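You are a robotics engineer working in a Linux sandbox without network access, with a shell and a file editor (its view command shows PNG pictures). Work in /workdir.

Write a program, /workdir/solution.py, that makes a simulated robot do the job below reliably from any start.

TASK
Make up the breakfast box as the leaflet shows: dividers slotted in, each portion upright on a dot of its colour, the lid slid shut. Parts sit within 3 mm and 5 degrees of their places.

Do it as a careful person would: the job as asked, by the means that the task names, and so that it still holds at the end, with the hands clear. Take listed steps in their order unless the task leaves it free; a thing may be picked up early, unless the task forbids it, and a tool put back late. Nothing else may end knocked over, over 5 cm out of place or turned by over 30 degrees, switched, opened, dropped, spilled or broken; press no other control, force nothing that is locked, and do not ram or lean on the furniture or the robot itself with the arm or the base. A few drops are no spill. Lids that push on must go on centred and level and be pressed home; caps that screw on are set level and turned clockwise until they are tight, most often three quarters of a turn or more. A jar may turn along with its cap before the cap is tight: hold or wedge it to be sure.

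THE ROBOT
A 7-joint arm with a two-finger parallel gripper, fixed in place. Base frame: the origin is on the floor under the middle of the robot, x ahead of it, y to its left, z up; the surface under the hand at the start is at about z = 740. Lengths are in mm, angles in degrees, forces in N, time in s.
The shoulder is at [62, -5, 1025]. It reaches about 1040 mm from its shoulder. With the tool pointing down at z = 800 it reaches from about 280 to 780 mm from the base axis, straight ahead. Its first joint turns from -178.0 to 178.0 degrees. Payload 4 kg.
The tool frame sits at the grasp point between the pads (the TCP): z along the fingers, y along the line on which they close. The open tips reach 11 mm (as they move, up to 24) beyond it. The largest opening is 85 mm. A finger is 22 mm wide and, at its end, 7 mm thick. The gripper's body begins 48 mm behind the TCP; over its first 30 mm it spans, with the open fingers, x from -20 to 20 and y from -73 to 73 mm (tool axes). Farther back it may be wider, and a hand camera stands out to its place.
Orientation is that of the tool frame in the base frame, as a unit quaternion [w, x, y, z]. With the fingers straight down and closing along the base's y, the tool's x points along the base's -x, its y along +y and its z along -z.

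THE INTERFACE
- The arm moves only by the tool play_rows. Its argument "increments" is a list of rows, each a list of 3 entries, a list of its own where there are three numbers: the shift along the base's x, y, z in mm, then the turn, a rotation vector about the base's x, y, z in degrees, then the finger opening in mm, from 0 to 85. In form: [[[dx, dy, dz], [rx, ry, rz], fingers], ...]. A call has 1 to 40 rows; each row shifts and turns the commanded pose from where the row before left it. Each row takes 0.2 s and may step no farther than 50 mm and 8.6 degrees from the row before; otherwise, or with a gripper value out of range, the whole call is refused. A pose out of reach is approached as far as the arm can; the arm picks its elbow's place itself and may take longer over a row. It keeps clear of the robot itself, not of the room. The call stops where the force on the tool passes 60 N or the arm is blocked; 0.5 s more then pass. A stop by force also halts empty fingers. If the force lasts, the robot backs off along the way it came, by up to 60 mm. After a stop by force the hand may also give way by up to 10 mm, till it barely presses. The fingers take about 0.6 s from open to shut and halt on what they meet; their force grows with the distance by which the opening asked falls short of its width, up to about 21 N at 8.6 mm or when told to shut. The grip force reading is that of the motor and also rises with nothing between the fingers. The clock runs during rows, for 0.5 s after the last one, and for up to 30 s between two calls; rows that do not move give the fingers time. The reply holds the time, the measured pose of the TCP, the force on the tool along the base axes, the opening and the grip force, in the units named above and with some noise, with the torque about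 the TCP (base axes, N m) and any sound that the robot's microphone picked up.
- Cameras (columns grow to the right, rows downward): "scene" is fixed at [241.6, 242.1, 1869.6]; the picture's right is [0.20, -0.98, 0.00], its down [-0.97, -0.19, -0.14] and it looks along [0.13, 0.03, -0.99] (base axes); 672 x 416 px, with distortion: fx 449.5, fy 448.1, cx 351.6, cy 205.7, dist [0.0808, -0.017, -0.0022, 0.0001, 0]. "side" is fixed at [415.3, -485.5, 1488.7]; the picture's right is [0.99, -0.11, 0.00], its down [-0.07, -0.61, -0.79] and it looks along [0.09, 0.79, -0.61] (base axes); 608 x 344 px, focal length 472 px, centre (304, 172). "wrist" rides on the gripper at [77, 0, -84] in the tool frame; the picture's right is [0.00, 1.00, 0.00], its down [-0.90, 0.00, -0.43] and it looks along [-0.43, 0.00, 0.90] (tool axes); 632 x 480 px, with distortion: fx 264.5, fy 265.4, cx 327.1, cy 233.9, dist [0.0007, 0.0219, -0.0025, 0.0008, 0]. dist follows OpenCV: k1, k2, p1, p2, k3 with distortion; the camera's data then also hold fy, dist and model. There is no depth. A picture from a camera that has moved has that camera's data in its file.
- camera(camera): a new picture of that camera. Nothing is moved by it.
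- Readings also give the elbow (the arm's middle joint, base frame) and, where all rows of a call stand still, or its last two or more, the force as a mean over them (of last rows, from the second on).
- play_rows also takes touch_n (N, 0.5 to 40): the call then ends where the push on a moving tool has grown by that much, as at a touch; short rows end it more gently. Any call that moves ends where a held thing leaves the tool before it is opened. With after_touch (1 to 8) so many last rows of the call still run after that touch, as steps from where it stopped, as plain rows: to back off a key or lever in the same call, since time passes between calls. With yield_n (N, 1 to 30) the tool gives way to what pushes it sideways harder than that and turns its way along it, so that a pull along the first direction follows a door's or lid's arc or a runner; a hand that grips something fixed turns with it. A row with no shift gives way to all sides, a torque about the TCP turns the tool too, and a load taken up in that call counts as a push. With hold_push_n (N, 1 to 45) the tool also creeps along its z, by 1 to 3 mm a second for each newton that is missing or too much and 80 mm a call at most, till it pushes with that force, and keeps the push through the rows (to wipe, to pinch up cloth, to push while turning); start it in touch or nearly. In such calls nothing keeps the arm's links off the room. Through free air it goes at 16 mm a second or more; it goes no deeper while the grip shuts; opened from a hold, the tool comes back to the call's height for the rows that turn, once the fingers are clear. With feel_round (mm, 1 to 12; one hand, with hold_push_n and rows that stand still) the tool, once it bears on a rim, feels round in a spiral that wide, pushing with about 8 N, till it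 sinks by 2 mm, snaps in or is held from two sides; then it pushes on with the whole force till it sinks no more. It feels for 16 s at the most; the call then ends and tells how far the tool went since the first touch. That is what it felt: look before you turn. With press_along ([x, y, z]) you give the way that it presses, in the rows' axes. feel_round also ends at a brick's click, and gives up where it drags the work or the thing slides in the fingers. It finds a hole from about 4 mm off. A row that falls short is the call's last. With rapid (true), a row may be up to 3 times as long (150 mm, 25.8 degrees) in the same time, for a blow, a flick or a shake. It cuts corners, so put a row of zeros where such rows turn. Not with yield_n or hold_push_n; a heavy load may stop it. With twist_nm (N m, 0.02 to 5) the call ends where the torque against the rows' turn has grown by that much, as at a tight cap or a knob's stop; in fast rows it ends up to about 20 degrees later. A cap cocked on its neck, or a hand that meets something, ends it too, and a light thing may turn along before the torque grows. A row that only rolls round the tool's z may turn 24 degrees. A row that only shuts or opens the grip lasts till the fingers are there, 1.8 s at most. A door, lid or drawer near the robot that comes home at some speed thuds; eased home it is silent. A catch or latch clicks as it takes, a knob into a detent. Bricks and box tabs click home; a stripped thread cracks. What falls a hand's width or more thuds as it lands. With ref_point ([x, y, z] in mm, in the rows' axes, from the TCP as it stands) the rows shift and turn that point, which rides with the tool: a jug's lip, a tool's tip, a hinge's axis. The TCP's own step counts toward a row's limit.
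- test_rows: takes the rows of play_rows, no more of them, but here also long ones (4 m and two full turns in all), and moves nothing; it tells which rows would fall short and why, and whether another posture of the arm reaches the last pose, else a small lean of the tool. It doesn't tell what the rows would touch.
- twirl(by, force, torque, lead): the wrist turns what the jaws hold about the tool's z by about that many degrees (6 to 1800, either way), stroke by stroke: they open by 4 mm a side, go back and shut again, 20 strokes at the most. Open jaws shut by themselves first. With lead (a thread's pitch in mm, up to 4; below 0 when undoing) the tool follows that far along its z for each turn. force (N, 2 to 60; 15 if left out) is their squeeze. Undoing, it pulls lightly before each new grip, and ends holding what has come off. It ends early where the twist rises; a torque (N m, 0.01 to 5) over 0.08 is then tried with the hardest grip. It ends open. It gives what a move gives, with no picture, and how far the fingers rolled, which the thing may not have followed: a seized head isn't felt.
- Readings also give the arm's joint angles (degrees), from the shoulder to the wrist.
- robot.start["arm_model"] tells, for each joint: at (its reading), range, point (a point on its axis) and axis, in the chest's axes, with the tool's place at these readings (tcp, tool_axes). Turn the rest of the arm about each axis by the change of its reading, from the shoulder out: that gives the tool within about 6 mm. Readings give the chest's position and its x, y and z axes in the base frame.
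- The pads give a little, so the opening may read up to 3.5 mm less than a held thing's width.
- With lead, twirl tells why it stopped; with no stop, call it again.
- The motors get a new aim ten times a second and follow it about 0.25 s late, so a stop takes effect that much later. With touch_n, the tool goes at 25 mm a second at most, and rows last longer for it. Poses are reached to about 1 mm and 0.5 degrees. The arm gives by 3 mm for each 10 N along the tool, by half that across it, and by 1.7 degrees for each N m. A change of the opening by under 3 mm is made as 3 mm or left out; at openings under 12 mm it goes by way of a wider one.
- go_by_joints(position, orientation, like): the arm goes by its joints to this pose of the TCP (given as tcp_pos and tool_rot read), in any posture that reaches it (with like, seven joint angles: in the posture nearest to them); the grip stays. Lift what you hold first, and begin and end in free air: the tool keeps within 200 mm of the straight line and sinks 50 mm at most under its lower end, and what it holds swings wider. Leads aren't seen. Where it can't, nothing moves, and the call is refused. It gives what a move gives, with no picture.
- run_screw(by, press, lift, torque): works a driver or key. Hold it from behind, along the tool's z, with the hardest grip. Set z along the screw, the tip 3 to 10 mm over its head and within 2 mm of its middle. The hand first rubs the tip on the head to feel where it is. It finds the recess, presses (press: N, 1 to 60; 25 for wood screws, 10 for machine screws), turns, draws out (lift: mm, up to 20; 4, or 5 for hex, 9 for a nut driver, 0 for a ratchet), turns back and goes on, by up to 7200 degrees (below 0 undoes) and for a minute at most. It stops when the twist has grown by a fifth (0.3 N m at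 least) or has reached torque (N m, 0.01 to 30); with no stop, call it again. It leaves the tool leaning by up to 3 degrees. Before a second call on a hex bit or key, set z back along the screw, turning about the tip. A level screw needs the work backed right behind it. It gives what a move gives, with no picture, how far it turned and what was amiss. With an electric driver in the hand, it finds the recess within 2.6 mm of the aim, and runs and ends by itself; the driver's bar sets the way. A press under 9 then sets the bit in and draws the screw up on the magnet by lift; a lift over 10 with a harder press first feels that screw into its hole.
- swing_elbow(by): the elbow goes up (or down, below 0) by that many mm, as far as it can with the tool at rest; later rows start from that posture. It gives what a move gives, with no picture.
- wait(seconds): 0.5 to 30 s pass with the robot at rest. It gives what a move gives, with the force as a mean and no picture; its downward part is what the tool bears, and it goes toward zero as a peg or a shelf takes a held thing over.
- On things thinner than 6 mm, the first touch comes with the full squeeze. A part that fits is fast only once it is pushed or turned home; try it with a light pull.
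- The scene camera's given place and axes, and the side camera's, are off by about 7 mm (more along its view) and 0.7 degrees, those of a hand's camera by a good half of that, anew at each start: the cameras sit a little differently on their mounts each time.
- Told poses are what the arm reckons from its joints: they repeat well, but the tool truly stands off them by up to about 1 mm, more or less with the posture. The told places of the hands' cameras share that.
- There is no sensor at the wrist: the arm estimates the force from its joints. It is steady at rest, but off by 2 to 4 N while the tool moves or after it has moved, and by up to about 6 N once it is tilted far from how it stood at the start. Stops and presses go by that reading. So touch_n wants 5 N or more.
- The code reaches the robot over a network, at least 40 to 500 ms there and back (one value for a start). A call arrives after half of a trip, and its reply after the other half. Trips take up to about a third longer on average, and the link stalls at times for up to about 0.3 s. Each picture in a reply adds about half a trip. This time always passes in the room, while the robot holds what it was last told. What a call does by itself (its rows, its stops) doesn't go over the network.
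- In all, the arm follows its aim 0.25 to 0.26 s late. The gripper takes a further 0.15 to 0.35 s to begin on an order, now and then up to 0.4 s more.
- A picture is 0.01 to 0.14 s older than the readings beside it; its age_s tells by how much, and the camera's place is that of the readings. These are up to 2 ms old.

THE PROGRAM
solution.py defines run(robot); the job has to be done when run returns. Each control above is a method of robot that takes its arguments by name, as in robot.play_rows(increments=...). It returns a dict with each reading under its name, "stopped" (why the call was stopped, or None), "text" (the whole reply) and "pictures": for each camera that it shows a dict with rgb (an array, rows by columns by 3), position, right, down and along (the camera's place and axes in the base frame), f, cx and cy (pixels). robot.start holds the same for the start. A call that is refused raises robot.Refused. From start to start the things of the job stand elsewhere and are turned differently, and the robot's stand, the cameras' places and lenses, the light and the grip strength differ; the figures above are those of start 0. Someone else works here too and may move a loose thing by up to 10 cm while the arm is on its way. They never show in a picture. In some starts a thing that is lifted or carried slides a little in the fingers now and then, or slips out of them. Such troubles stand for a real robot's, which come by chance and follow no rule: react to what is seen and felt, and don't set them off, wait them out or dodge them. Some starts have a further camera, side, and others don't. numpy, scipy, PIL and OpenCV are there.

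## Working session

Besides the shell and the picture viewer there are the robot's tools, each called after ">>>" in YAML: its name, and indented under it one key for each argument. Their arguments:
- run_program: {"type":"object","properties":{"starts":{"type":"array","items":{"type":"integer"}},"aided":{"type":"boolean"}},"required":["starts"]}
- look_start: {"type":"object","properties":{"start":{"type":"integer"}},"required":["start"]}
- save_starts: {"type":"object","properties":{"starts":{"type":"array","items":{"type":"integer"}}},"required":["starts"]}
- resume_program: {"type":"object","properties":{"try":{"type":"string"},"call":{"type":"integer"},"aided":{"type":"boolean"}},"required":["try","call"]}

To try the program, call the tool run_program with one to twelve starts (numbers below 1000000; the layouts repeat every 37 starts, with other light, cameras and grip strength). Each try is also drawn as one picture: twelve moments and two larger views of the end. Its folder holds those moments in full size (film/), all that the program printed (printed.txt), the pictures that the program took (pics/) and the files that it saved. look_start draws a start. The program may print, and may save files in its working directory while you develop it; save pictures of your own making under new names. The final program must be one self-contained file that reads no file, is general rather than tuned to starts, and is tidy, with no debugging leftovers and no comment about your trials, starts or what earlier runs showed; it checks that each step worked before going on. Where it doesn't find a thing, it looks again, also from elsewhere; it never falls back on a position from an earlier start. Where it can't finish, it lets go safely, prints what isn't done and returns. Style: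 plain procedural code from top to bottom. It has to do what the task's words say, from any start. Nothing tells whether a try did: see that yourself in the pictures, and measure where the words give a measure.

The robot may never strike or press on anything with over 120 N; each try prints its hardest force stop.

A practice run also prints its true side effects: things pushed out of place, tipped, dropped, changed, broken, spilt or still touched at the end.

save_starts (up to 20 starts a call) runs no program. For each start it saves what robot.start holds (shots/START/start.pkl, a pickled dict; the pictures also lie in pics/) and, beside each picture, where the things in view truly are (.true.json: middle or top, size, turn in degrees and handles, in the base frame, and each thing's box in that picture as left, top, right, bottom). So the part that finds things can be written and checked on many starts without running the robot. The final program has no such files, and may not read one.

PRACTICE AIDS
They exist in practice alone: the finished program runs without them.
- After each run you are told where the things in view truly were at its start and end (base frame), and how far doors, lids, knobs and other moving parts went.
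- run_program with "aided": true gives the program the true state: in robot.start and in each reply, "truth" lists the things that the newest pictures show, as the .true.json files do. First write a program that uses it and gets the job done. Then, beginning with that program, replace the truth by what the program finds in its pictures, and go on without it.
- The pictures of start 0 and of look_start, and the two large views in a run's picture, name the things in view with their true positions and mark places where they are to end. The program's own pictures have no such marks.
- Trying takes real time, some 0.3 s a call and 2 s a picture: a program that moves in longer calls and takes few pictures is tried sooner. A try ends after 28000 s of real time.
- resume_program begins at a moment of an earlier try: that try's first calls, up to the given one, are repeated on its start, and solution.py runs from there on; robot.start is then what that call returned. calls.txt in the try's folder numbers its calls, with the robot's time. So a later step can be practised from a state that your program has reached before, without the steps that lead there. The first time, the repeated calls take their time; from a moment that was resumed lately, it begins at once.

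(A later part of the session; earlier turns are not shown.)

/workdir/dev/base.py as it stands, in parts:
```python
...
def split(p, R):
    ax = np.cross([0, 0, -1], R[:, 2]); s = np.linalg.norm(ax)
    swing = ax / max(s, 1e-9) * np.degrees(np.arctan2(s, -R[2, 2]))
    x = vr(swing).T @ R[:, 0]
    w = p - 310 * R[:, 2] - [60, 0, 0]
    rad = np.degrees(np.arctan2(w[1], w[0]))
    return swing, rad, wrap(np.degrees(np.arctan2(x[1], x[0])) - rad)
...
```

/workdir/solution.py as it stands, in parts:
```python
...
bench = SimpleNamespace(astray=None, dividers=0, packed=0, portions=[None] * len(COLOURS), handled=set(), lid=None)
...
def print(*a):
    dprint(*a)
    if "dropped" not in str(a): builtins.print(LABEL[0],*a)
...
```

```bash
cd /workdir && cat src/55_fallen.py src/70_portions.py
```

```text
# ------------------------------------------------ a divider that has fallen

def notch_contrast(views, at, index, usable):
    """How plainly the notches show where a divider in this pose has them: a short one's below, the long one's above."""
    places = [0.0] if index else PITCH * np.arange(-1.5, 2)
    heights = np.arange(4.0, 15.0, 2.0) * (-1 if index else 1)
    contrasts = [0.0]
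    for view, along in itertools.product(views, places):
        eye = unit(local(at, view.camera.p) - X * along)
        points = place(at, [[(along + aside, 0, height) for aside in np.arange(-7.0, 7.1)] for height in heights])
        if abs(eye[1]) > 0.25 and usable(view, points).all():
            tones = shade(sample(view.rgb, project(view, points))).mean(axis=0)
            contrasts.append(np.linalg.norm(tones[5:10] - tones[[0, 1, -2, -1]].mean(axis=0), axis=1).max())
    return float(np.mean(contrasts))


def fit_fallen(clues, at, index, solids):
    """Fit a divider that lies anyhow, taking it as flat or upright where that fits nearly as well."""
    square = turn(Z * heading(at.R[:, 0])) @ turn(X * 90 * round(heading(at.R[2, :0:-1]) / 90))
    starts = [(nudged(shifted(at, Z * up), [along, 0, 0, roll, 0, 0]), [3, 3, 3, 8, 3, 3], 0.1)
              for along, up, roll in ((0, 0, 0), (8, 0, 0), (-8, 0, 0), (0, -4, 0), (0, -2, 12), (0, -2, -12))]
    starts += [(pose(at.p + Z * up, square), [3, 3, 3, *(0.01 + 3 * np.abs(square[2]))], 0.0) for up in (0, -3, -6)]
    views, best = [clue.view for clue in clues], hunt_score(clues, plate(at, index), solids)
    fits = [(*fit_block(views, divider_size(index), start, spread, (5, 3, 2, 2), solids), doubt) for start, spread, doubt in starts]
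    return max(fits, key=lambda fit: fit[1] - fit[2] + hunt_score(clues, plate(fit[0], index), solids) / (best + 0.2))[:2]


def track_racks(views, hiding):
    """Measure the racks, which stand loose; the short dividers go with theirs."""
    for rack in bench.racks:
        at, share = fit_block(views, 2 * rack.half, rack.pose, [4, 4, 0.01, 0.01, 0.01, 2], (10, 6, 3, 2), hiding)
        debug("rack", share, at.p - rack.pose.p)
        if share > 0.5:
            if rack is bench.racks[1] and np.linalg.norm(at.p - rack.pose.p) > 3:
                bench.racked = [chain(at, chain(inverse(rack.pose), other)) for other in bench.racked]
            rack.pose = at


def find_astray(index):
    """The pose of a divider that is neither in its rack nor in its slots."""
    track_box()
    lid, handle = lid_solids(bench.loose_lid)
    alike = box_solids()[4:] + racked_plates() + portion_solids() + [handle] + dot_solids(("red", "orange", "brown"))
    others = box_walls() + bench.racks + [box_floor(), lid]
    for at, clues in sightings(plate(bench.astray, index), walnut_in, bench.astray.p, alike, others):
        at, share = fit_fallen(clues, at, index, alike + others)
        views, ways = [clue.view for clue in clues], [at, nudged(at, [0, 0, 0, 180, 0, 0])]
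        debug("fit", at.p, share, "rise", 90 - angle_between(at.R[:, 2], Z), np.array([notch_contrast(views, way, index, seen_past(alike + others, 0.0)) for way in ways]) * 10)
        if share > 0.55:
            track_racks(views, alike + box_walls() + [plate(at, index)])
            return max(ways, key=lambda way: notch_contrast(views, way, index, seen_past(alike + others, 0.0))
                       + 0.04 * way.R[2, 2] ** 3)
    bench.astray = None
    raise Trouble("the fallen divider was not found")


def edge_holds(at, index, solids, room):
    """The tool's poses that take a lying divider by its two long edges with this room, those near its middle first."""
    if abs(at.R[2, 2]) > 0.65:
        return
    asides = sorted(np.linspace(-1, 1, 13 if index else 19) * (divider_size(index)[0] / 2 - 8), key=abs)
    for aside, tilt, yaw in itertools.product(asides, (0, 10, 20, -10), (0, 180)):
        R = tool_down(heading(at.R[:, 2] * [1, 1, 0]) + 90 + yaw, tilt)
        tip = place(at, X * aside) - Z * (np.abs(at.R[2, 1:]) @ (THICK, HIGH) / 2 - 11 * abs(R[2, 0]))
        tool = pose(tip - R[:, 2] * tip_reach(HIGH), R)
        if reachable(tool) and all(clearance(shifted(tool, Z * up), HIGH + 8, solids, TABLE - 5) > room
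                                   for up in (1 + room, 15, 30)):
            yield tool


def rim_rests(index):
    """The poses in which a divider lies safely across the box's rim, the steadiest first."""
    half = divider_size(index)[0] / 2
    along = np.linspace(12 - half, half - 12, round(half / 1.5))
    rests = []
    for angle in range(0, 360, 15):
        R = turn(Z * angle) @ turn(-X * 90)
        centres = place(bench.box, grid(-INNER, INNER, 8.0, RIM + THICK / 2).reshape(-1, 3))
        points = centres[:, None, None] + along[:, None] * R[:, 0] + np.array([-10, 10])[:, None, None] * R[:, 2]
        borne = np.min([distance_to(wall, points - Z * THICK) for wall in box_walls()[:3]], axis=0) < 0
        span = np.minimum(np.max(borne * along, axis=2), np.max(borne * -along, axis=2)).min(axis=1)
        rests += [(width, pose(centre, R)) for width, centre, ends in zip(span, centres, points)
                  if width > 25 and ends[..., 1].max() < 85]
    return [rest for _, rest in sorted(rests, key=lambda rest: -rest[0])]


def plan_rest(at, index, solids):
    """An edge hold on a lying divider, and a place on the rim where it can then be taken by its faces; or None."""
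    tools = [tool for room in (2.5, 0.5) for tool in itertools.islice(edge_holds(at, index, solids, room), 6)]
    for least, rest in itertools.product((15, 12, 9), rim_rests(index) if tools else ()):
        if rest.R[2, 1] * at.R[2, 1] < 0:
            rest = nudged(rest, [0, 0, 0, 0, 0, 180])
        puts = [chain(rest, chain(inverse(at), tool)) for tool in tools]
        fitting = [tool for tool, put in zip(tools, puts)
                   if reachable(put) and clearance(shifted(put, Z * 5), HIGH + 8, solids) > 0]
        if fitting and all(face_hold(shifted(rest, shift), index, solids, least) for shift in (4 * X, -4 * X, 4 * Y, -4 * Y)):
            return fitting[0], rest
    return None


def touch_down(tool, opening):
    """Bring the fingertips down to this pose, or to just over the ground if they feel it there."""
    travel(shifted(tool, Z * 50), opening=opening)
    lower(shifted(tool, -Z * 2), 30.0, 6.0)
    settle()
    debug("touch", (arm.at.p - tool.p)[2], arm.force)
    if (arm.at.p - tool.p)[2] > 3.5:
        arm.shunned.append((tool, 10.0))
        raise Trouble("the fingers met something on their way down")
    move(pose([*tool.p[:2], arm.at.p[2] + 0.8], tool.R))


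def lay_on_rim(at, index, tool, rest):
    """Take a lying divider by its long edges, and lay it across the box's rim."""
    touch_down(tool, HIGH + 8)
    width = np.abs(at.R.T @ tool.R[:, 1])[1:] @ (THICK, HIGH)
    grasp("divider", plate(chain(inverse(arm.aim), at), index), width, width - 10)
    move(shifted(arm.aim, Z * 25), step=6.0)
    travel(shifted(tool_for(rest), Z * 45))
    lower(shifted(tool_for(rest), -Z * 2), 15.0, 6.0)
    bench.astray = rest
    release(8.0)


def pushes(moving, fixed, lengths):
    """Straight pushes on the first of the moving solids with the flat of the shut fingers, as (tool, shift)."""
    at = moving[0].pose
    points = np.vstack([place(solid.pose, surface_of(solid)[0]) for solid in moving])
    ground = bench.box.p[2] if distance_to(box_block(), at.p) < 0 else ground_under(moving[0])
    least = min(0.0, *(distance_to(solid, points).min() for solid in fixed)) - 1.5
    for angle in heading(at.R[:, 0]) + np.arange(0, 360, 90):
        way, side, tools = level(angle), level(angle + 90), []
        behind = at.p * [1, 1, 0] - way * (np.abs(way @ at.R) @ moving[0].half + 12)
        for roll, aside, lean, yaw in itertools.product((0, 15, -15), (0, 4, -4, 8, -8), (0, 15, 30, -15, -30), (90, -90)):
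            R = turn(side * lean + way * roll) @ tool_down(angle + yaw)
            tip = behind + side * aside + Z * (ground + np.abs(R[2, :2]) @ (11.0, 7.3))
            tool = pose(tip - R[:, 2] * tip_reach(0.0), R)
            tools += [tool] * (reachable(tool) and all(clearance(shifted(tool, Z * up), 0.0, moving + fixed, TABLE - 5) > 1.5
                                                       for up in (2, 20, 40)))
        for length in lengths:
            shift = way * length
            tools = [tool for tool in tools if reachable(shifted(tool, shift))
                     and clearance(shifted(tool, shift + Z * 2), 0.0, fixed, TABLE - 5) > 1.5]
            x, y, _ = (points + shift).T
            if (not tools or min(distance_to(solid, points + shift).min() for solid in fixed) < least
                    or np.any((np.array([x.min() < -420, y.min() < -265, y.max() > 90])) & (way[[0, 1, 1]] * (-1, -1, 1) > 0.3))):
                break
            yield tools[0], shift


def push(tool, shift):
    touch_down(tool, 0.0)
    move(shifted(arm.aim, shift + 4.7 * unit(shift)), step=5.0, touch_n=15.0)
    move(shifted(arm.aim, -4 * unit(shift)))
    free_hand()


def has_room(at, index, solids):
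    return any(edge_holds(at, index, solids, 2.5)) or (at.R[2, 2] > 0.6 and face_hold(at, index, solids))


def freeing_push(at, index, solids):
    """A push after which a divider has room for the fingers beside it, or None."""
    for tool, shift in pushes([plate(at, index)], solids, np.arange(8.0, 200.0, 8.0)):
        if all(has_room(shifted(at, shift * part), index, solids) for part in (0.85, 1.0)):
            return tool, shift
    return None


def make_room(at, index, solids):
    """Push a fallen divider clear of what is in the fingers' way, or else the short dividers' rack a little aside."""
    found = freeing_push(at, index, solids)
    if found:
        bench.astray = shifted(at, found[1])
        return push(*found)
    for rack in bench.racks[1:]:
        fixed = [solid for solid in solids if distance_to(rack, solid.pose.p) > 15]
        for tool, shift in pushes([rack] + racked_plates(), fixed, [28.0]):
            moved = block(shifted(rack.pose, shift), np.zeros(3), 2 * rack.half)
            racked = [shifted(other, shift) for other in bench.racked]
            after = fixed + [moved] + [plate(other, 1) for other in racked]
            if (np.linalg.norm(moved.pose.p - bench.rack_home) < 35 and clearance(tool, 0.0, [plate(at, index)], TABLE - 5) > 2
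                    and (has_room(at, index, after) or freeing_push(at, index, after))):
                bench.racks[1], bench.racked = moved, racked
                return push(tool, shift)
    raise Trouble("the fallen divider cannot be taken")


def recover_divider(index):
    """Get a fallen divider into the hand, upright and level: at once, or by way of the rim, making room if need be."""
    for _ in range(6):
        at = bench.astray = find_astray(index)
        debug_astray(at)
        solids = divider_obstacles()
        hold = face_hold(at, index, solids, 14)
        plan = None if hold else plan_rest(at, index, solids)
        hold = hold or (None if plan else face_hold(at, index, solids))
        if hold:
            take_by_faces(at, index, hold)
            return level_divider(index)
        if plan:
            lay_on_rim(at, index, *plan)
        else:
            make_room(at, index, solids)
    raise Trouble("the fallen divider is not yet in the hand")


# ------------------------------------------------------ packing the portions

def in_box(at):
    return distance_to(box_block(), [*at.p[:2], RIM / 2]) < 0


def dot_place(index):
    return chain(bench.box, pose(DOTS[index] + Z * PORTIONS[COLOURS[index]][1] / 2, np.eye(3)))


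def portion_grips(colour, depth=9.0, offsets=(0.0,)):
    """Ways to hold a portion, the fingertips this far past its axis and off to the side: the tool's pose on it, the width held."""
    radius, height = PORTIONS[colour]
    pad = np.array([(x, 0, tip_reach(2 * radius) - back) for x in range(-11, 12) for back in range(20)])
    grips = []
    for slant, offset in itertools.product(range(-180, 180, 5), offsets):
        R = tool_down(0.0, slant)
        along = -R[2, 2] * abs(R[2, 2]) * (36.5 - height / 2)
        grip = pose(Z * along + R @ [offset, 0, depth - tip_reach(2 * radius)], R)
        x, _, z = np.abs(place(grip, pad)).T
        if np.any((x < 2.5) & (z < height / 2 - 2)):
            grips.append((grip, 2 * radius))
    for roll in (90, -90):
        R = turn(X * roll) @ tool_down(0.0)
        grips.append((pose(R[:, 2] * (1.3 * depth - 6.7 - tip_reach(height)), R), height))
    return grips


def best_hold(colour, at, grip, opening, solids, least=0.3, skew=0.2):
    """The best tool pose for this grip on a portion, turned any way about its axis, or None."""
    holds = []
    for spin in range(0, 360, 15):
        tool = chain(nudged(at, [0, 0, 0, 0, 0, spin]), grip)
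        tilt = angle_between(tool.R[:, 2], -Z)
        if tilt < 62 and abs(tool.R[2, 1]) < skew and reachable(tool):
            room = min(clearance(shifted(tool, Z * up), opening - less, solids, min(MAT, lowest(colour, at)) - 1)
                       for up, less in ((0.0, 0), (14.0, 0), (32.0, 0), (1.0, 10)))
            merit = min(room, 6.0) + 0.08 * min(reach_margin(tool), 15.0) - 0.02 * tilt
            holds += [SimpleNamespace(tool=tool, opening=opening, room=room, merit=merit)] * (room > least)
    return max(holds, key=lambda hold: hold.merit, default=None)


def obstacles(but):
    return box_solids() + furnishings() + portion_solids(but)


def picks_of(index, at):
    """The ways to take a portion from this pose, as (grip, width, hold); shallow grips only where room is short."""
    colour, solids = COLOURS[index], obstacles(index)
    height = PORTIONS[colour][1]
    tight = [(depth, offsets, 2.5, 0.45) for offsets in ((0.0,), (-13.0, -7.0, 7.0, 13.0)) for depth in (9.0, 2.0, -3.0)]
    picks = []
    for depth, offsets, slack, skew in [(9.0, (0.0,), 5.0, 0.2)] + tight * (not on_bare_ground(at)):
        for grip, width in portion_grips(colour, depth, offsets):
            hold = best_hold(colour, at, grip, width + (5.0 if width == height else slack), solids, skew=skew)
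            picks += [(grip, width, hold)] * bool(hold)
        if any(hold.room > 0.7 for _, _, hold in picks):
            break
    return picks


def best_plan(index, picks, targets):
    """The best way to take a portion and set it down at one of these poses, or None."""
    solids, plans = obstacles(index), []
    for target, (grip, width, pick) in itertools.product(targets, picks):
        put = best_hold(COLOURS[index], target, grip, width + RELEASE, solids)
        if put:
            plans.append(SimpleNamespace(index=index, pick=pick, width=width, target=target,
                                         merit=pick.merit + 2 * put.merit))
    return max(plans, key=lambda plan: plan.merit, default=None)


def free_spots():
    """Bare places on the mat, first those on the portions' side of the box."""
    for x, y in ((310, -100), (-280, -150)):
        views = [look_at((x + more, y, 0), 330.0, 90.0, 20.0) for more in (-40, 40)]
        points = grid((x - 150, y - 170), (x + 170, y + 190), 4.0, MAT)
        bare = np.max([np.prod(plan_view(view, colour_maps(view)["mat"], points), axis=0) for view in views], axis=0)
        room = 4.0 * cv2.distanceTransform(np.pad(np.uint8(cv2.blur(bare, (3, 3)) > 0.4), 1), cv2.DIST_L2, 5)[1:-1, 1:-1]
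        for solid in obstacles(None):
            room = np.minimum(room, distance_to(solid, points + Z * 20))
        for spot in peaks(room, points, 3, 50.0, 52.0):
            yield points[spot]


def plan_aside(index, spot, picks):
    """A way to set a portion down on a bare spot: upright, or lying so that it can be stood up next, or anyhow."""
    colour = COLOURS[index]
    radius, height = PORTIONS[colour]
    plan = best_plan(index, picks, [stand(spot + Z * height / 2, Z)])
    if plan:
        return plan
    lying = [stand(spot + Z * radius, level(angle)) for angle in range(0, 360, 20)]
    slanted = [(grip, width) for grip, width in portion_grips(colour) if 0.6 < -grip.R[2, 2] < 0.72]
    handy = [at for at in lying if any(best_hold(colour, at, grip, width + 16, obstacles(index)) for grip, width in slanted)]
    return (best_plan(index, picks[::2], handy) or best_plan(index, picks, handy)
            or best_plan(index, picks[::2], lying) or best_plan(index, picks, [stand(spot + Z * height / 2, -Z)]))


def plan_move(index):
    """The next move for a portion: to its dot if it is due, else aside and upright, else a neighbour away; or None."""
    here = bench.portions[index]
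    picks = picks_of(index, here)
    plan = best_plan(index, picks, [dot_place(index)] * (index == bench.packed))
    if plan:
        return plan
    others = [other for other in range(index + 1, len(COLOURS)) if bench.portions[other] and not in_box(here)
              and np.linalg.norm(bench.portions[other].p - here.p) < 90]
    for mover in [index] + sorted(others, key=lambda other: np.linalg.norm(bench.portions[other].p - here.p)):
        picks = picks if mover == index else picks_of(mover, bench.portions[mover])
        for spot in free_spots() if picks else ():
            plan = plan_aside(mover, spot, picks)
            if plan:
                return plan
    return None


def tips_at(point, yaw, opening):
    """The tool with its fingertips down to this point, leaning outward no more than the arm's reach asks for."""
    turns = [turn(lean * level(outward_yaw(point) - 90)) @ tool_down(yaw) for lean in range(0, 26, 5)]
    tools = [pose(point - R[:, 2] * tip_reach(opening) + Z * (np.abs(R[2, :2]) @ [8, opening / 2 + 9]), R) for R in turns]
    return next((tool for tool in tools if reachable(tool)), None)


def roll_portion(index, shift):
    """Roll a portion by this much under the shut fingertips."""
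    colour, at = COLOURS[index], bench.portions[index]
    crest = at.p + Z * (at.p[2] - lowest(colour, at)) - shift / 2
    tool = tips_at(crest, outward_yaw(crest) + wrap(heading(shift) - outward_yaw(crest), 180.0), 0.0)
    debug("roll", shift)
    if not tool or not in_box(at):
        raise Trouble(f"there is no way to take the {colour} portion")
    travel(shifted(tool, Z * 40), opening=0.0)
    lower(shifted(tool, -Z * 8), 20.0, 5.0)
    pressed = shifted(arm.aim, -Z * 2.5)
    move(pressed, shifted(pressed, 1.8 * shift), step=2.0)
    move(shifted(arm.aim, Z * 12), step=2.0)
    free_hand()


def work_free(index):
    """Bring a portion that lies in a cell nearer to its middle; True once it lies from corner to corner.

    Only then can the fingers get down beside it. Their tips turn it, standing astride it.
    """
    colour, at, solids = COLOURS[index], bench.portions[index], obstacles(index)
    radius, ahead = PORTIONS[colour][0], heading(at.R[:, 2])
    middle = min(place(bench.box, DOTS), key=lambda dot: np.linalg.norm(dot - at.p))
    opening, ways = round(2 * math.sqrt(radius ** 2 - (ASTRIDE - radius) ** 2) + 2), []
    for corner in (45, -45) if at.p[2] < radius + 3 and abs(at.R[2, 2]) < 0.2 and in_box(at) else ():
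        swing = wrap(heading(bench.box.R[:, 0]) + corner - ahead, 180.0)
        goal = stand(middle + Z * radius, level(ahead + swing))
        for yaw in (ahead, ahead + 180) if picks_of(index, goal) else ():
            turned = tips_at(middle + Z * ASTRIDE, yaw + swing + 4 * np.sign(swing), opening)
            for across, along in itertools.product((middle - at.p) @ at.R[:, 1] + np.arange(-6, 7), (-5, 0, 5)):
                fork = tips_at([*at.p[:2], middle[2] + ASTRIDE] + across * at.R[:, 1] + along * level(ahead), yaw, opening)
                if fork and turned:
                    merit = min(clearance(fork, opening, solids), 1.5) - np.abs([across, along, swing]) @ [0.08, 0.03, 0.01]
                    ways.append((merit, across, fork, turned, goal))
    if not ways:
        roll_portion(index, 8 * unit((middle - at.p) * [1, 1, 0]))
        return False
    _, across, fork, turned, goal = max(ways, key=lambda way: way[0])
    debug("fork", _, across, clearance(fork, opening, solids), angle_between(fork.R[:, 2], -Z), arm.reading["time"])
    if abs(across) > 3.8:
        roll_portion(index, across * at.R[:, 1])
        return False
    travel(shifted(fork, Z * 45), opening=opening)
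    reach_down(fork, 38.0, f"{colour} portion")
    move(pose(turned.p, fork.R), turned, step=2.0, swivel=3.0)
    debug("turned", arm.at.p - turned.p, arm.force)
    free_hand()
    bench.portions[index] = goal
    return True


def take_portion(plan):
    colour, at = COLOURS[plan.index], bench.portions[plan.index]
    grip = chain(inverse(at), plan.pick.tool)
    travel(shifted(plan.pick.tool, Z * 70), opening=85.0)
    view = look()
    if in_box(at):
        inside = chain(inverse(bench.box), at)
        track_box(view)
        at = chain(bench.box, inside)
    lying = abs(at.R[2, 2]) < 0.5
    seen, share = fit_portion([view], colour, at, [2, 2, 0.2, 2 if lying else 0.2, 0.2], (8, 4, 2),
                              seen_past(obstacles(plan.index), -3.0))
    if share < 0.55 or plan.pick.room < 3 or np.linalg.norm(seen.p - at.p) > 2.5: debug("hover", share, colour_score([view], colour, seen), seen.p - at.p, "room", plan.pick.room, "tilt", angle_between(plan.pick.tool.R[:, 2], -Z))
    if share < 0.4 or np.linalg.norm(seen.p - at.p) > 5:
        raise Trouble(f"the {colour} portion is no longer where it was")
    tool = chain(seen, grip)
    if in_box(at) and clearance(tool, plan.pick.opening, obstacles(plan.index)) < 0.3:
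        tool = chain(at, grip)
    set_fingers(plan.pick.opening + np.clip(plan.pick.room - 1, 0.0, 12.0))
    reach_down(tool, 38.0, f"{colour} portion")
    bench.handled.add(colour)
    grasp(f"{colour} portion", can(inverse(grip), *PORTIONS[colour]), plan.width, plan.width - 10)
    move(shifted(tool, Z * 25), step=6.0)


def measure_held_portion(colour, view):
    """Fit the held portion. It may have slid down between the pads, or sit askew in them."""
    def fitted(start, spread, reaches, doubt):
        def slid(x):
            return pose(start.p + x[:3], turn([x[3], x[4], 0]) @ start.R)

        def outline(x, eye):
            return joined([part(colour, chain(view.tool, slid(x)), eye) for part in parts])

        x, share = fit_outline(sights_of([view], outline), spread, reaches)
        return share - doubt, slid(x)

    parts = [portion_outline, label_outline] if colour in JARS else [portion_outline]
    fits = [fitted(arm.held.pose, [0.8, 0.5, 0.3, 0.1, 0.2], (6, 4, 3, 2), 0.0)]
    fits += [fitted(shifted(arm.held.pose, -drop * tool.R[2]), [0.8, 0.5, 0.3, 0.1, 0.5], (4, 3, 2), 0.12)
             for tool in (view.tool, arm.held.origin) for drop in (3.0, 6.0, 9.0)]
    axis = arm.held.pose.R[:, 2]
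    if max(share for share, _ in fits) < 0.55 and abs(unit(arm.mount.p - arm.held.pose.p) @ axis) < 0.9:
        skews = [turn(15.0 * level(angle)) for angle in range(0, 360, 45)]
        askew = [fitted(chain(pose(Z * 12 - R @ Z * 12, R), arm.held.pose), [3, 1.5, 3, 4, 6], (8, 5, 3, 2), 0.2)
                 for R in skews]
        fits += [(share, held) for share, held in askew if angle_between(held.R[:, 2], axis) > 8]
    share, held = max(fits, key=lambda fit: fit[0])
    debug_held(view, chain(view.tool, held), share)
    if share < 0.25:
        raise Trouble(f"the {colour} portion is not seen in the hand")
    arm.held.pose = held


def put_portion(plan):
    colour, packing = COLOURS[plan.index], in_box(plan.target)
    measure_held_portion(colour, look())
    put = best_hold(colour, plan.target, inverse(arm.held.pose), plan.width + RELEASE, obstacles(plan.index), -2.0)
    if not put:
        raise Trouble(f"the {colour} portion lies badly in the hand")
    spun = chain(inverse(plan.target), chain(put.tool, arm.held.pose))
    travel(shifted(put.tool, Z * 75))
    view = look()
    measure_held_portion(colour, view)
    if packing:
        track_box(view)
    target = chain(dot_place(plan.index) if packing else plan.target, spun)
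    tool = tool_for(target)
    travel(shifted(tool, Z * 75))
    if not lower(shifted(tool, Z * 4), 38.0, 8.0):
        settle()
        debug_set = arm.at.p - tool.p
        move(shifted(tool, (arm.aim.p - arm.at.p) * [1, 1, 0] - Z), step=2.5, touch_n=8.0)
    if (arm.at.p - tool.p)[2] > 12:
        raise Trouble(f"the {colour} portion met something on its way down")
    settle()
    if np.linalg.norm((arm.at.p - tool.p)[:2]) > 0.7 or abs((arm.at.p - tool.p)[2]) > 1.5: debug("set", arm.at.p - tool.p, arm.force)
    release(plan.width + RELEASE - arm.held.width)
    bench.portions[plan.index] = target


def fit_on_dot(views, index):
    """A packed portion's pose, upright somewhere in its cell, or None if it does not stand there top up."""
    colour, dot = COLOURS[index], dot_place(index)
    usable = seen_past([solid for solid in box_solids() if distance_to(solid, dot.p) > 0])
    fits = []
    for shift in [0 * X] + [8 * level(angle) for angle in range(0, 360, 45)]:
        at, share = fit_portion(views, colour, shifted(dot, shift), [3, 3, 0.01, 0.01, 0.01], (6, 4, 2, 2), usable)
        fits.append((share + 0.5 * colour_shares(views, at)[colour] - 0.01 * np.linalg.norm(at.p - dot.p), share, at))
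    _, share, at = max(fits, key=lambda fit: fit[0])
    contrast = max(lettering(views, colour, at, 1, usable), default=0.0)
    if share < 0.6 or np.linalg.norm(at.p - dot.p) > 1.5 or contrast < 0.04: debug("check", share, colour_shares(views, at)[colour], local(dot, at.p), contrast * 10)
    return at if share > 0.45 and contrast > PLAIN else None


def miss_from_dot(index):
    """Measure from above how far a portion that was put into the box stands from its dot; in doubt, from all round."""
    free_hand()
    views, dot = [look()], dot_place(index)
    track_box(views[0])
    for again in (True, False):
        at = fit_on_dot(views, index)
        miss = np.linalg.norm(at.p - dot_place(index).p) if at else np.inf
        if miss < 2.3 or not again:
            bench.portions[index] = at or dot
            return miss
        views += views_round(dot.p, 200.0, 40.0)


def next_portion(index):
    """The portion to move next, measured: this one, unless a later one has fallen into the box."""
    if not bench.portions[index]:
        survey()
        for other in range(index + 1, len(COLOURS)):
            if not bench.portions[other] and COLOURS[other] in bench.handled:
                find_stray(other)
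    index = max([index] + [other for other, at in enumerate(bench.portions) if at and in_box(at)])
    at = bench.portions[index]
    find_top(index, inspect(index) if at and on_bare_ground(at) else find_stray(index))
    debug_truth(index)
    return index


def pack(index):
    """Move portions until this one stands on its dot."""
    miss = np.inf
    try:
        for _ in range(8):
            mover = index if miss < 6 else next_portion(index)
            plan, miss = plan_move(mover), np.inf
            if not plan and work_free(mover):
                plan = plan_move(mover)
            if not plan:
                continue
            take_portion(plan)
            put_portion(plan)
            if in_box(plan.target):
                miss = miss_from_dot(index)
                if miss < 2.3 or (miss < 3 and not best_plan(index, picks_of(index, bench.portions[index]), [dot_place(index)])):
                    bench.packed += 1
                    return
        raise Trouble(f"the {COLOURS[index]} portion is not yet on its dot")
    except Trouble:
        bench.portions[index] = None
        raise
```

```bash
cd /workdir && cat src/60_portion_sight.py
```

```text
# ------------------------------------------------------ seeing the portions

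def stand(centre, axis):
    """A portion's pose: its z runs from the foot to the top, its y is level."""
    across = unit(np.cross(Z, axis)) if abs(axis[2]) < 0.9999 else Y
    across = unit(across - axis * (across @ axis))
    return pose(centre, np.array([np.cross(across, axis), across, axis]).T)


def lowest(colour, at):
    radius, height = PORTIONS[colour]
    rise = abs(at.R[2, 2])
    return at.p[2] - rise * height / 2 - math.sqrt(max(0.0, 1 - rise ** 2)) * radius


def portion_outline(colour, at, eye):
    """A portion's rims and the two lines that bound its side; only those in view point outward."""
    radius, height = PORTIONS[colour]
    eye = local(at, eye)
    parts = []
    for end, rounding in zip((1, -1), ROUNDING[colour in JARS]):
        points, tangents, outward = ring_outline(Z * end * (height / 2 - rounding), radius - rounding, 32)
        over_face, over_side = end * eye[2] - height / 2, outward @ eye - radius
        bounds = (over_face > 0) != (over_side > 0)
        normals = unit(np.where(bounds[:, None], outward * abs(over_face) + Z * end * np.abs(over_side)[:, None],
                                outward + Z * end))
        shown = bounds | ((over_side > 0) & (end > 0))
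        parts.append((points + rounding * normals, tangents, normals * shown[:, None]))
    reach = math.hypot(*eye[:2])
    for side in (1, -1):
        outward = level(heading(eye) + side * math.degrees(math.acos(min(radius / reach, 1.0))))
        parts.append(line_outline(radius * outward - Z * (height / 2 - 4), radius * outward + Z * (height / 2 - 1),
                                  outward * (reach > 2 * radius), 4.0))
    return moved_outline(at, joined(parts))


def label_outline(colour, at, eye):
    """The two edges of a jar's label; only the parts that face the eye point outward."""
    points, tangents, outward = ring_outline(np.zeros(3), PORTIONS[colour][0], 32)
    shown = np.sum(outward * unit(local(at, eye) - points), axis=1) > 0.25
    return moved_outline(at, joined([(points + Z * height, tangents, np.outer(shown, Z * np.sign(height)))
                                     for height in LABEL_EDGES]))


def fit_portion(views, colour, at, spread, reaches, usable=in_sight):
    """Fit a portion to the edges in the views; spread is for its shift in the frame's and its turn in its own axes."""
    def posed(x):
        return nudged(shifted(at, x[:3]), [0, 0, 0, x[3], x[4], 0])

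    x, share = fit_outline(sights_of(views, lambda x, eye: portion_outline(colour, posed(x), eye), usable),
                           spread, reaches)
    return posed(x), share


def colour_scores(views, colour, centres, axes):
    """How well portions with these centres and axes cover their colour, and no more than that."""
    radius, height = PORTIONS[colour]
    middle = centres.mean(axis=0)
    patch = grid((-45, -45), (46, 46), 3.0, 0.0).reshape(-1, 3)
    total, weight = np.zeros(len(centres)), np.full(len(centres), 10.0)
    for view in views:
        frame = stand(middle, unit(view.camera.p - middle))
        seen = in_sight(view, place(frame, patch))
        if seen.mean() < 0.3:
            continue
        maps, uv = colour_maps(view), project(view, place(frame, patch[seen]))
        own = sample(maps[colour], uv)
        merit = own - 0.6 * (sample(maps["mat"], uv) + sample(maps["wood"], uv))
        if colour in JARS:
            merit += 0.5 * sample(maps["white"], uv)
        facing = axes @ frame.R
        along = unit(facing[:, :2] + [1e-6, 0])
        offset = np.float32(patch[seen][None, :, :2] - local(frame, centres)[:, None, :2])
        length = np.abs(offset[..., 0] * along[:, :1] + offset[..., 1] * along[:, 1:])
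        width = np.abs(offset[..., 1] * along[:, :1] - offset[..., 0] * along[:, 1:])
        outside = np.maximum(width - radius, length - np.hypot(facing[:, :1], facing[:, 1:2]) * height / 2
                             - np.abs(facing[:, 2:]) * np.sqrt(np.maximum(radius ** 2 - width ** 2, 0)))
        cover = np.clip(0.5 - outside / 3, 0, 1)
        total += cover @ merit - (np.clip(3.0 - outside / 3, 0, 1) - cover) @ own
        weight += cover.sum(axis=1)
    return total / weight


def colour_score(views, colour, at):
    return float(colour_scores(views, colour, at.p[None], at.R[None, :, 2])[0])


def colour_shares(views, at):
    """How much of a portion at this pose shows each colour."""
    inner = place(at, np.vstack([ring_outline(Z * height, 13.0, 12)[0] for height in (-14, 0, 12, 19)]))
    pixels = [(colour_maps(view), project(view, inner[in_sight(view, inner)])) for view in views]
    return {colour: float(np.mean(np.concatenate([sample(maps[colour], uv) for maps, uv in pixels] + [[0.0]])))
            for colour in PORTIONS}


def rested(views, colour, at, grounds, usable=in_sight):
    """Fit a portion again as it must rest on the nearest ground: upright, on its side or leaning; with a score."""
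    lean = angle_between(at.R[:, 2] * np.sign(at.R[2, 2]), Z)
    axis, freedom = (([0, 0, 1], [0.01, 0.01]) if lean < 12 else ([1, 1, 0], [5, 0.01]) if lean > 80
                     else ([1, 1, 1], [4, 4]))
    at = stand(at.p, unit(at.R[:, 2] * axis))
    gap = min((ground - lowest(colour, at) for ground in grounds), key=abs)
    at, share = fit_portion(views, colour, shifted(at, Z * gap), [3, 3, 0.01, *freedom], (4, 3, 2), usable)
    return colour_score(views, colour, at) + share - 0.05 * all(axis), stand(at.p, at.R[:, 2])


def portion_near(views, colour, spot):
    """A score and the pose of a portion of about this colour near a spot, standing or lying."""
    radius, height = PORTIONS[colour]
    guesses = []
    for axes, rise in (([Z], height / 2), ([level(angle) for angle in range(0, 180, 20)], radius)):
        centres = np.vstack([grid(spot[:2] - 12, spot[:2] + 13, 4.0, ground + rise).reshape(-1, 3)
                             for ground in (MAT, TABLE)])
        centres, axes = np.repeat(centres, len(axes), axis=0), np.tile(axes, (len(centres), 1))
        scores = colour_scores(views, colour, centres, axes)
        best = scores.argmax()
        if scores[best] > -0.1:
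            at, share = fit_portion(views, colour, stand(centres[best], axes[best]), [5, 5, 3, 8, 8], (6, 4, 2, 2))
            afloat = max(0.0, lowest(colour, at) - 5, TABLE - 5 - lowest(colour, at))
            guesses.append((colour_score(views, colour, at) + share - afloat / 10, stand(at.p, at.R[:, 2])))
    return max(guesses, key=lambda guess: guess[0], default=(0.0, None))


def best_rest(views, colour, at):
    """The best of the ways in which a portion may rest near this pose, also aslant on the mat's edge; with a score."""
    height = PORTIONS[colour][1]
    guesses = [rested(views, colour, way, [ground]) for way in (at, turned_over(at)) for ground in (MAT, TABLE)]
    if abs(at.R[2, 2]) > 0.7:
        top = (at.p + at.R[:, 2] * np.sign(at.R[2, 2]) * height / 2) * [1, 1, 0] + Z * (TABLE + height + 3.5)
        for axis in (turn(17.0 * level(angle)) @ Z for angle in range(0, 360, 45)):
            leaning = fit_portion(views, colour, stand(top - axis * height / 2, axis), [5, 5, 3, 8, 8], (6, 4, 2))[0]
            guesses.append(rested(views, colour, leaning, (MAT, TABLE)))
    return max(guesses, key=lambda guess: guess[0])


def spot_portions(views, colours, taken):
    """A pose or None for each portion in this list of colours, leaving out the solids that are taken."""
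    points = grid((-480, -275), (640, 125), 4.0, 20.0)
    free = np.all([distance_to(solid, points) > 8 for solid in taken], axis=0)
    guesses = []
    for colour in dict.fromkeys(colours):
        cover = cv2.blur(mean_plan(views, lambda view: colour_maps(view)[colour], points), (7, 7))
        cover = (cover - 0.7 * cv2.blur(cover, (21, 21))) * free
        for spot in peaks(cover, points, colours.count(colour) + 2, 30.0, max(0.06, 0.35 * cover.max())):
            near = [view for view in views if in_sight(view, points[spot][None])[0]]
            score, at = portion_near(near, colour, points[spot])
            guesses.append((score * min(1.0, 0.4 + 0.3 * len(near)), at, near))
    things = []
    for score, at, near in sorted(guesses, key=lambda guess: -guess[0]):
        if score > 0.55 and all(np.linalg.norm(at.p - other.p) > 30 for _, other, _ in things):
            things.append((score, at, near))
    shares = [colour_shares(near, at) for _, at, near in things]
    merit = np.array([[score * math.sqrt(share[colour]) for (score, _, _), share in zip(things, shares)]
                      for colour in colours])
    poses = [None] * len(colours)
    for row, column in zip(*linear_sum_assignment(merit, maximize=True)):
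        if merit[row, column] > 0.25:
            _, at, near = things[column]
            at = fit_portion(near, colours[row], at, [3, 3, 3, 8, 8], (3, 2))[0]
            poses[row] = rested(near, colours[row], at, (MAT, TABLE))[1]
    return poses


def lettering(views, colour, at, end, usable):
    """The contrast of fine detail on one end's face (1 top, -1 foot) in each view that shows it."""
    face = place(at, grid((-12, -12), (12.1, 12.1), 0.8, end * PORTIONS[colour][1] / 2))
    inner = np.linalg.norm(face - face.mean(axis=(0, 1)), axis=-1) < 11
    contrasts = []
    for view in views:
        if unit(view.camera.p - at.p) @ at.R[:, 2] * end > 0.45 and usable(view, face[inner]).all():
            tone = np.log(sample(view.rgb, project(view, face))[..., :2] + 6).mean(axis=-1)
            detail = cv2.GaussianBlur(tone, (0, 0), 0.7) - cv2.GaussianBlur(tone, (0, 0), 2.5)
            contrasts.append(float(detail[inner].std()))
    return contrasts


def label_height(views, colour, at, usable):
    """How far the label on a portion's side lies from its middle toward its top; 0 if no view shows it."""
    heights = np.arange(-16.0, 16.1, 0.5)
    ink = np.zeros(len(heights))
    for view in views:
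        eye = local(at, view.camera.p)
        arc = [PORTIONS[colour][0] * level(heading(eye) + angle) for angle in np.arange(-50, 50.1, 2.0)]
        side = place(at, arc + heights[:, None, None] * Z)
        seen = usable(view, side).all(axis=0)
        if abs(unit(eye)[2]) < 0.9 and seen.sum() > 20:
            light = shade(sample(view.rgb, project(view, side[:, seen])))[..., 0]
            ink += (np.percentile(light, 70, axis=1) if colour in JARS
                    else np.abs(light - gaussian_filter1d(light, 3.0, axis=1)).mean(axis=1))
    ink = np.maximum(ink - np.percentile(ink, [15, 90]).mean(), 0)
    return float(ink @ heights / (ink.sum() + 1e-9))


def portion_solids(but=None):
    """The portions that are still outside the box."""
    return [can(at, *PORTIONS[COLOURS[index]]) for index, at in enumerate(bench.portions)
            if at and index >= bench.packed and index != but]


def furnishings():
    """The racks and the loose lid."""
    return bench.racks + lid_solids(bench.loose_lid)


def on_bare_ground(at):
    return not in_box(at) and all(distance_to(solid, [*at.p[:2], solid.pose.p[2]]) > 22 for solid in furnishings())


def survey():
    """Find the portions that are not yet packed, looking farther round while one is missing."""
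    views = []
    for spots in ([(300, -140), (440, -150), (450, 0), (320, 0)], [(520, -70), (230, -60), (370, -70), (180, -200)]):
        views += [look_at((x, y, 15), 330.0, 90.0 if x < 400 else 60.0, 25.0) for x, y in spots]
        bench.portions[bench.packed:] = spot_portions(views, COLOURS[bench.packed:], [box_block()])
        if all(bench.portions[bench.packed:]):
            return


def portion_in(view, colour):
    """How likely each pixel shows a portion of this colour, or its label or shaded side, which have no woody tint."""
    maps, walnut = colour_maps(view), walnut_in(view)
    _, red, yellow = np.moveaxis(shade(cv2.GaussianBlur(view.rgb, (0, 0), 1.3) * arm.gain), -1, 0)
    odd = np.max([np.abs(red - 0.035 - 0.3 * yellow) / 0.03 - 1.4, (0.2 - yellow) / 0.08, (yellow - 0.9) / 0.1], axis=0)
    odd = np.clip(odd, 0, 1)
    own = odd * (walnut if colour == "brown" else maps[colour])
    beside = cv2.dilate(cv2.blur(own, (5, 5)), np.ones((25, 25)))
    foreign = sum(maps[other] for other in ("mat", "red", "orange", "purple", "yellow", "green") if other != colour)
    return np.clip(own + np.clip(3 * beside - 0.3, 0, 1) * odd * (1 - walnut) * (1 - foreign), 0, 1)


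def resting_guesses(clues, colour, spot, solids):
    """Poses near a spot in which a portion lies on what is under it: the best for each slant, the likeliest first."""
    shape = can(None, *PORTIONS[colour])
    core = surface_of(can(None, shape.half[0] - 3, 2 * shape.half[2] - 6))[0]
    plan = grid(spot[:2] - 60, spot[:2] + 60.5, 1.0, 0.0)
    relief = np.max([np.where(distance_to(solid, plan + Z * solid.pose.p[2]) < 1, solid.pose.p[2] + solid.half[2], MAT)
                     for solid in solids], axis=0)
    shifts = grid((-28, -28), (29, 29), 3.5, 0.0).reshape(-1, 3)
    axes = [Z] + [level(angle) for angle in range(0, 180, 15)]
    axes += [turn(lean * level(angle)) @ Z for lean in (24, 45, 66) for angle in range(0, 360, 30)]
    guesses = []
    for R in (stand(spot, axis).R for axis in axes):
        points = core @ R.T + shifts[:, None]
        column, row = np.int32(points[..., :2] + 60.5).transpose(2, 0, 1)
        centres = spot * [1, 1, 0] + shifts + np.outer(np.max(relief[row, column] - points[..., 2], axis=1) + 3, Z)
        scores = hunt_scores(clues, shape, centres, Rotation.from_matrix([R] * len(centres)), solids)
        guesses.append((scores.max(), pose(centres[scores.argmax()], R)))
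    return [at for _, at in sorted(guesses, key=lambda guess: -guess[0])]


def fit_stray(clues, colour, at, solids):
    """Fit a portion that lies anyhow near a pose, taking it as upright or level where that fits nearly as well."""
    views, fits = [clue.view for clue in clues], []
    guesses = resting_guesses(clues, colour, at.p, solids)
    standing = [shifted(guess, 4 * shift) for guess in guesses if guess.R[2, 2] == 1 for shift in (X, Y, -X, -Y)]
    for guess in [at] + guesses[:8] + [guess for guess in guesses[8:] if guess.R[2, 2] == 0][:3] + standing:
        upright, lying = guess.R[2, 2] == 1, guess.R[2, 2] == 0
        spread = [4, 4, 1.5, 0.01 if upright else 8, 0.01 if upright or lying else 8]
        for start in (guess, turned_over(guess)):
            seen, share = fit_portion(views, colour, start, spread, (6, 4, 2, 2), seen_past(solids))
            body = can(seen, *PORTIONS[colour])
            gap = min(distance_to(solid, place(seen, surface_of(body)[0])).min() for solid in solids)
            merit = share + hunt_score(clues, body, solids) + 0.09 * (upright or lying) + 0.03 * min(gap + 1, 0.0)
            fits.append((merit, stand(seen.p, seen.R[:, 2]), share))
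    return max(fits, key=lambda fit: fit[0])[1:]


def surroundings(index):
    """The known solids that may be taken for a portion by their tint, and the others."""
    leaflet = block(ORIGIN, (0, 200, 150), (500, 210, 330))
    alike = dot_solids(COLOURS) + box_solids()[4:] + portion_solids(index) + bench.racks + furnishings()[3:] + [leaflet]
    return alike, box_walls() + [box_floor(), furnishings()[2]]


def find_stray(index):
    """Measure a portion that may lie in the box or on other things; returns the views."""
    track_box()
    colour, last = COLOURS[index], bench.portions[index] or bench.box
    alike, others = surroundings(index)
    likeness = functools.partial(portion_in, colour=colour)
    best = 0.42, None, []
    for at, clues in sightings(can(last, *PORTIONS[colour]), likeness, last.p, alike, others, 0.04):
        at, share = fit_stray(clues, colour, at, alike + others)
        debug("stray", at.p, share, angle_between(at.R[:, 2], Z))
        if share > best[0]:
            best = share, at, [clue.view for clue in clues]
        if share > (0.46 if in_box(at) else 0.58):
            break
    _, at, views = best
    if not at:
        raise Trouble(f"the {colour} portion was not found")
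    sunk = bench.box.p[2] - lowest(colour, at)
    bench.portions[index] = shifted(at, Z * sunk * (in_box(at) and abs(sunk) < 3))
    return views


def inspect(index):
    """Measure a portion and its neighbours from close by; returns the views."""
    spot = bench.portions[index].p
    views = views_round(spot, 215.0, 60.0)
    for other in range(bench.packed, len(COLOURS)):
        at, colour = bench.portions[other], COLOURS[other]
        if at and np.linalg.norm(at.p - spot) < 90 and on_bare_ground(at):
            score, seen = portion_near(views, colour, at.p)
            if score < 0.9: debug("inspect", other, score, seen and seen.p - at.p)
            if score < 0.55:
                raise Trouble(f"the {colour} portion is no longer where it was")
            _, seen = best_rest(views, colour, seen) if other == index else rested(views, colour, seen, (MAT, TABLE))
            bench.portions[other] = seen if seen.R[:, 2] @ at.R[:, 2] > 0 else turned_over(seen)
    return views


def turned_over(at):
    return stand(at.p, -at.R[:, 2])


def find_top(index, views):
    """Tell a portion's top from its foot, unless it stands as it was found.

    The label on its side lies nearer to the foot, and only the top is lettered.
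    """
    at, colour = bench.portions[index], COLOURS[index]
    if abs(at.R[2, 2]) < 0.5:
        away = at.R[:, 2] * np.sign(at.R[:, 2] @ (level(outward_yaw(at.p)) + 0.3 * X))
        views = views + [look_at(at.p - 70 * away, 200.0, heading(away), 40.0)]
    elif colour not in bench.handled:
        bench.portions[index] = at if at.R[2, 2] > 0 else turned_over(at)
        return
    usable = seen_past(obstacles(index))
    faces = [end * np.clip(2.5 * math.log(contrast / PLAIN + 1e-3), -1, 1)
             for end in (1, -1) for contrast in lettering(views, colour, at, end, usable)]
    debug("top", np.round(faces, 1), label_height(views, colour, at, usable))
    if 2 * sum(faces) / (len(faces) + 0.5) < label_height(views, colour, at, usable):
        bench.portions[index] = turned_over(at)
```

```bash
cd /workdir && cat > final.py <<'EOF'
import glob,re,ast,builtins,sys
text=''.join(open(f).read() for f in sorted(glob.glob('src/*.py')))
out=[]
for line in text.split('\n'):
    s=line.strip()
    if re.match(r'debug\w*\(',s) or re.match(r'if .*: debug\w*\(',s) or s.startswith('debug_set') or s=='old = bench.box':
        continue
    out.append(line)
text='\n'.join(out).rstrip()+'\n'
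assert 'debug' not in text
open('solution.py','w').write(text)
tree=ast.parse(text)
names=[n.id for n in ast.walk(tree) if isinstance(n,ast.Name) and isinstance(n.ctx,ast.Load)]
for n in tree.body:
    if isinstance(n,ast.FunctionDef):
        if n.name not in names and n.name!='run': print('unused function',n.name)
        loads={m.id for m in ast.walk(n) if isinstance(m,ast.Name) and isinstance(m.ctx,ast.Load)}
        stores={m.id for m in ast.walk(n) if isinstance(m,ast.Name) and isinstance(m.ctx,ast.Store)}|{a.arg for a in n.args.args}
        for u in stores-loads-{'_'}: print('unused',n.name,u)
    if isinstance(n,ast.Assign):
        for m in ast.walk(n):
            if isinstance(m,ast.Name) and isinstance(m.ctx,ast.Store) and m.id not in names: print('unused global',m.id)
defined={m.id for m in ast.walk(tree) if isinstance(m,ast.Name) and isinstance(m.ctx,ast.Store)}|{m.name for m in ast.walk(tree) if isinstance(m,(ast.FunctionDef,ast.ClassDef,ast.ExceptHandler))}|{m.arg for m in ast.walk(tree) if isinstance(m,ast.arg)}|{(m.asname or m.name) for m in ast.walk(tree) if isinstance(m,ast.alias)}
print('undefined',set(names)-defined-set(dir(builtins)))
print('lines',len(out),'long',[(i+1,len(l)) for i,l in enumerate(out) if len(l)>120])
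EOF
python3 final.py
```

```text
unused enter_lid at
undefined set()
lines 2394 long [(499, 124), (541, 121), (556, 123), (710, 124), (750, 132), (929, 122), (936, 126), (947, 121), (956, 121), (957, 124), (963, 124), (964, 130), (974, 122), (980, 132), (981, 125), (1011, 127), (1075, 124), (1091, 127), (1153, 121), (1156, 124), (1164, 125), (1236, 123), (1315, 132), (1316, 122), (1385, 126), (1422, 123), (1426, 125), (1434, 130), (1470, 127), (1839, 131), (1878, 121), (1906, 121), (1922, 125), (1948, 122), (1982, 123), (1984, 124), (2133, 129)]
```

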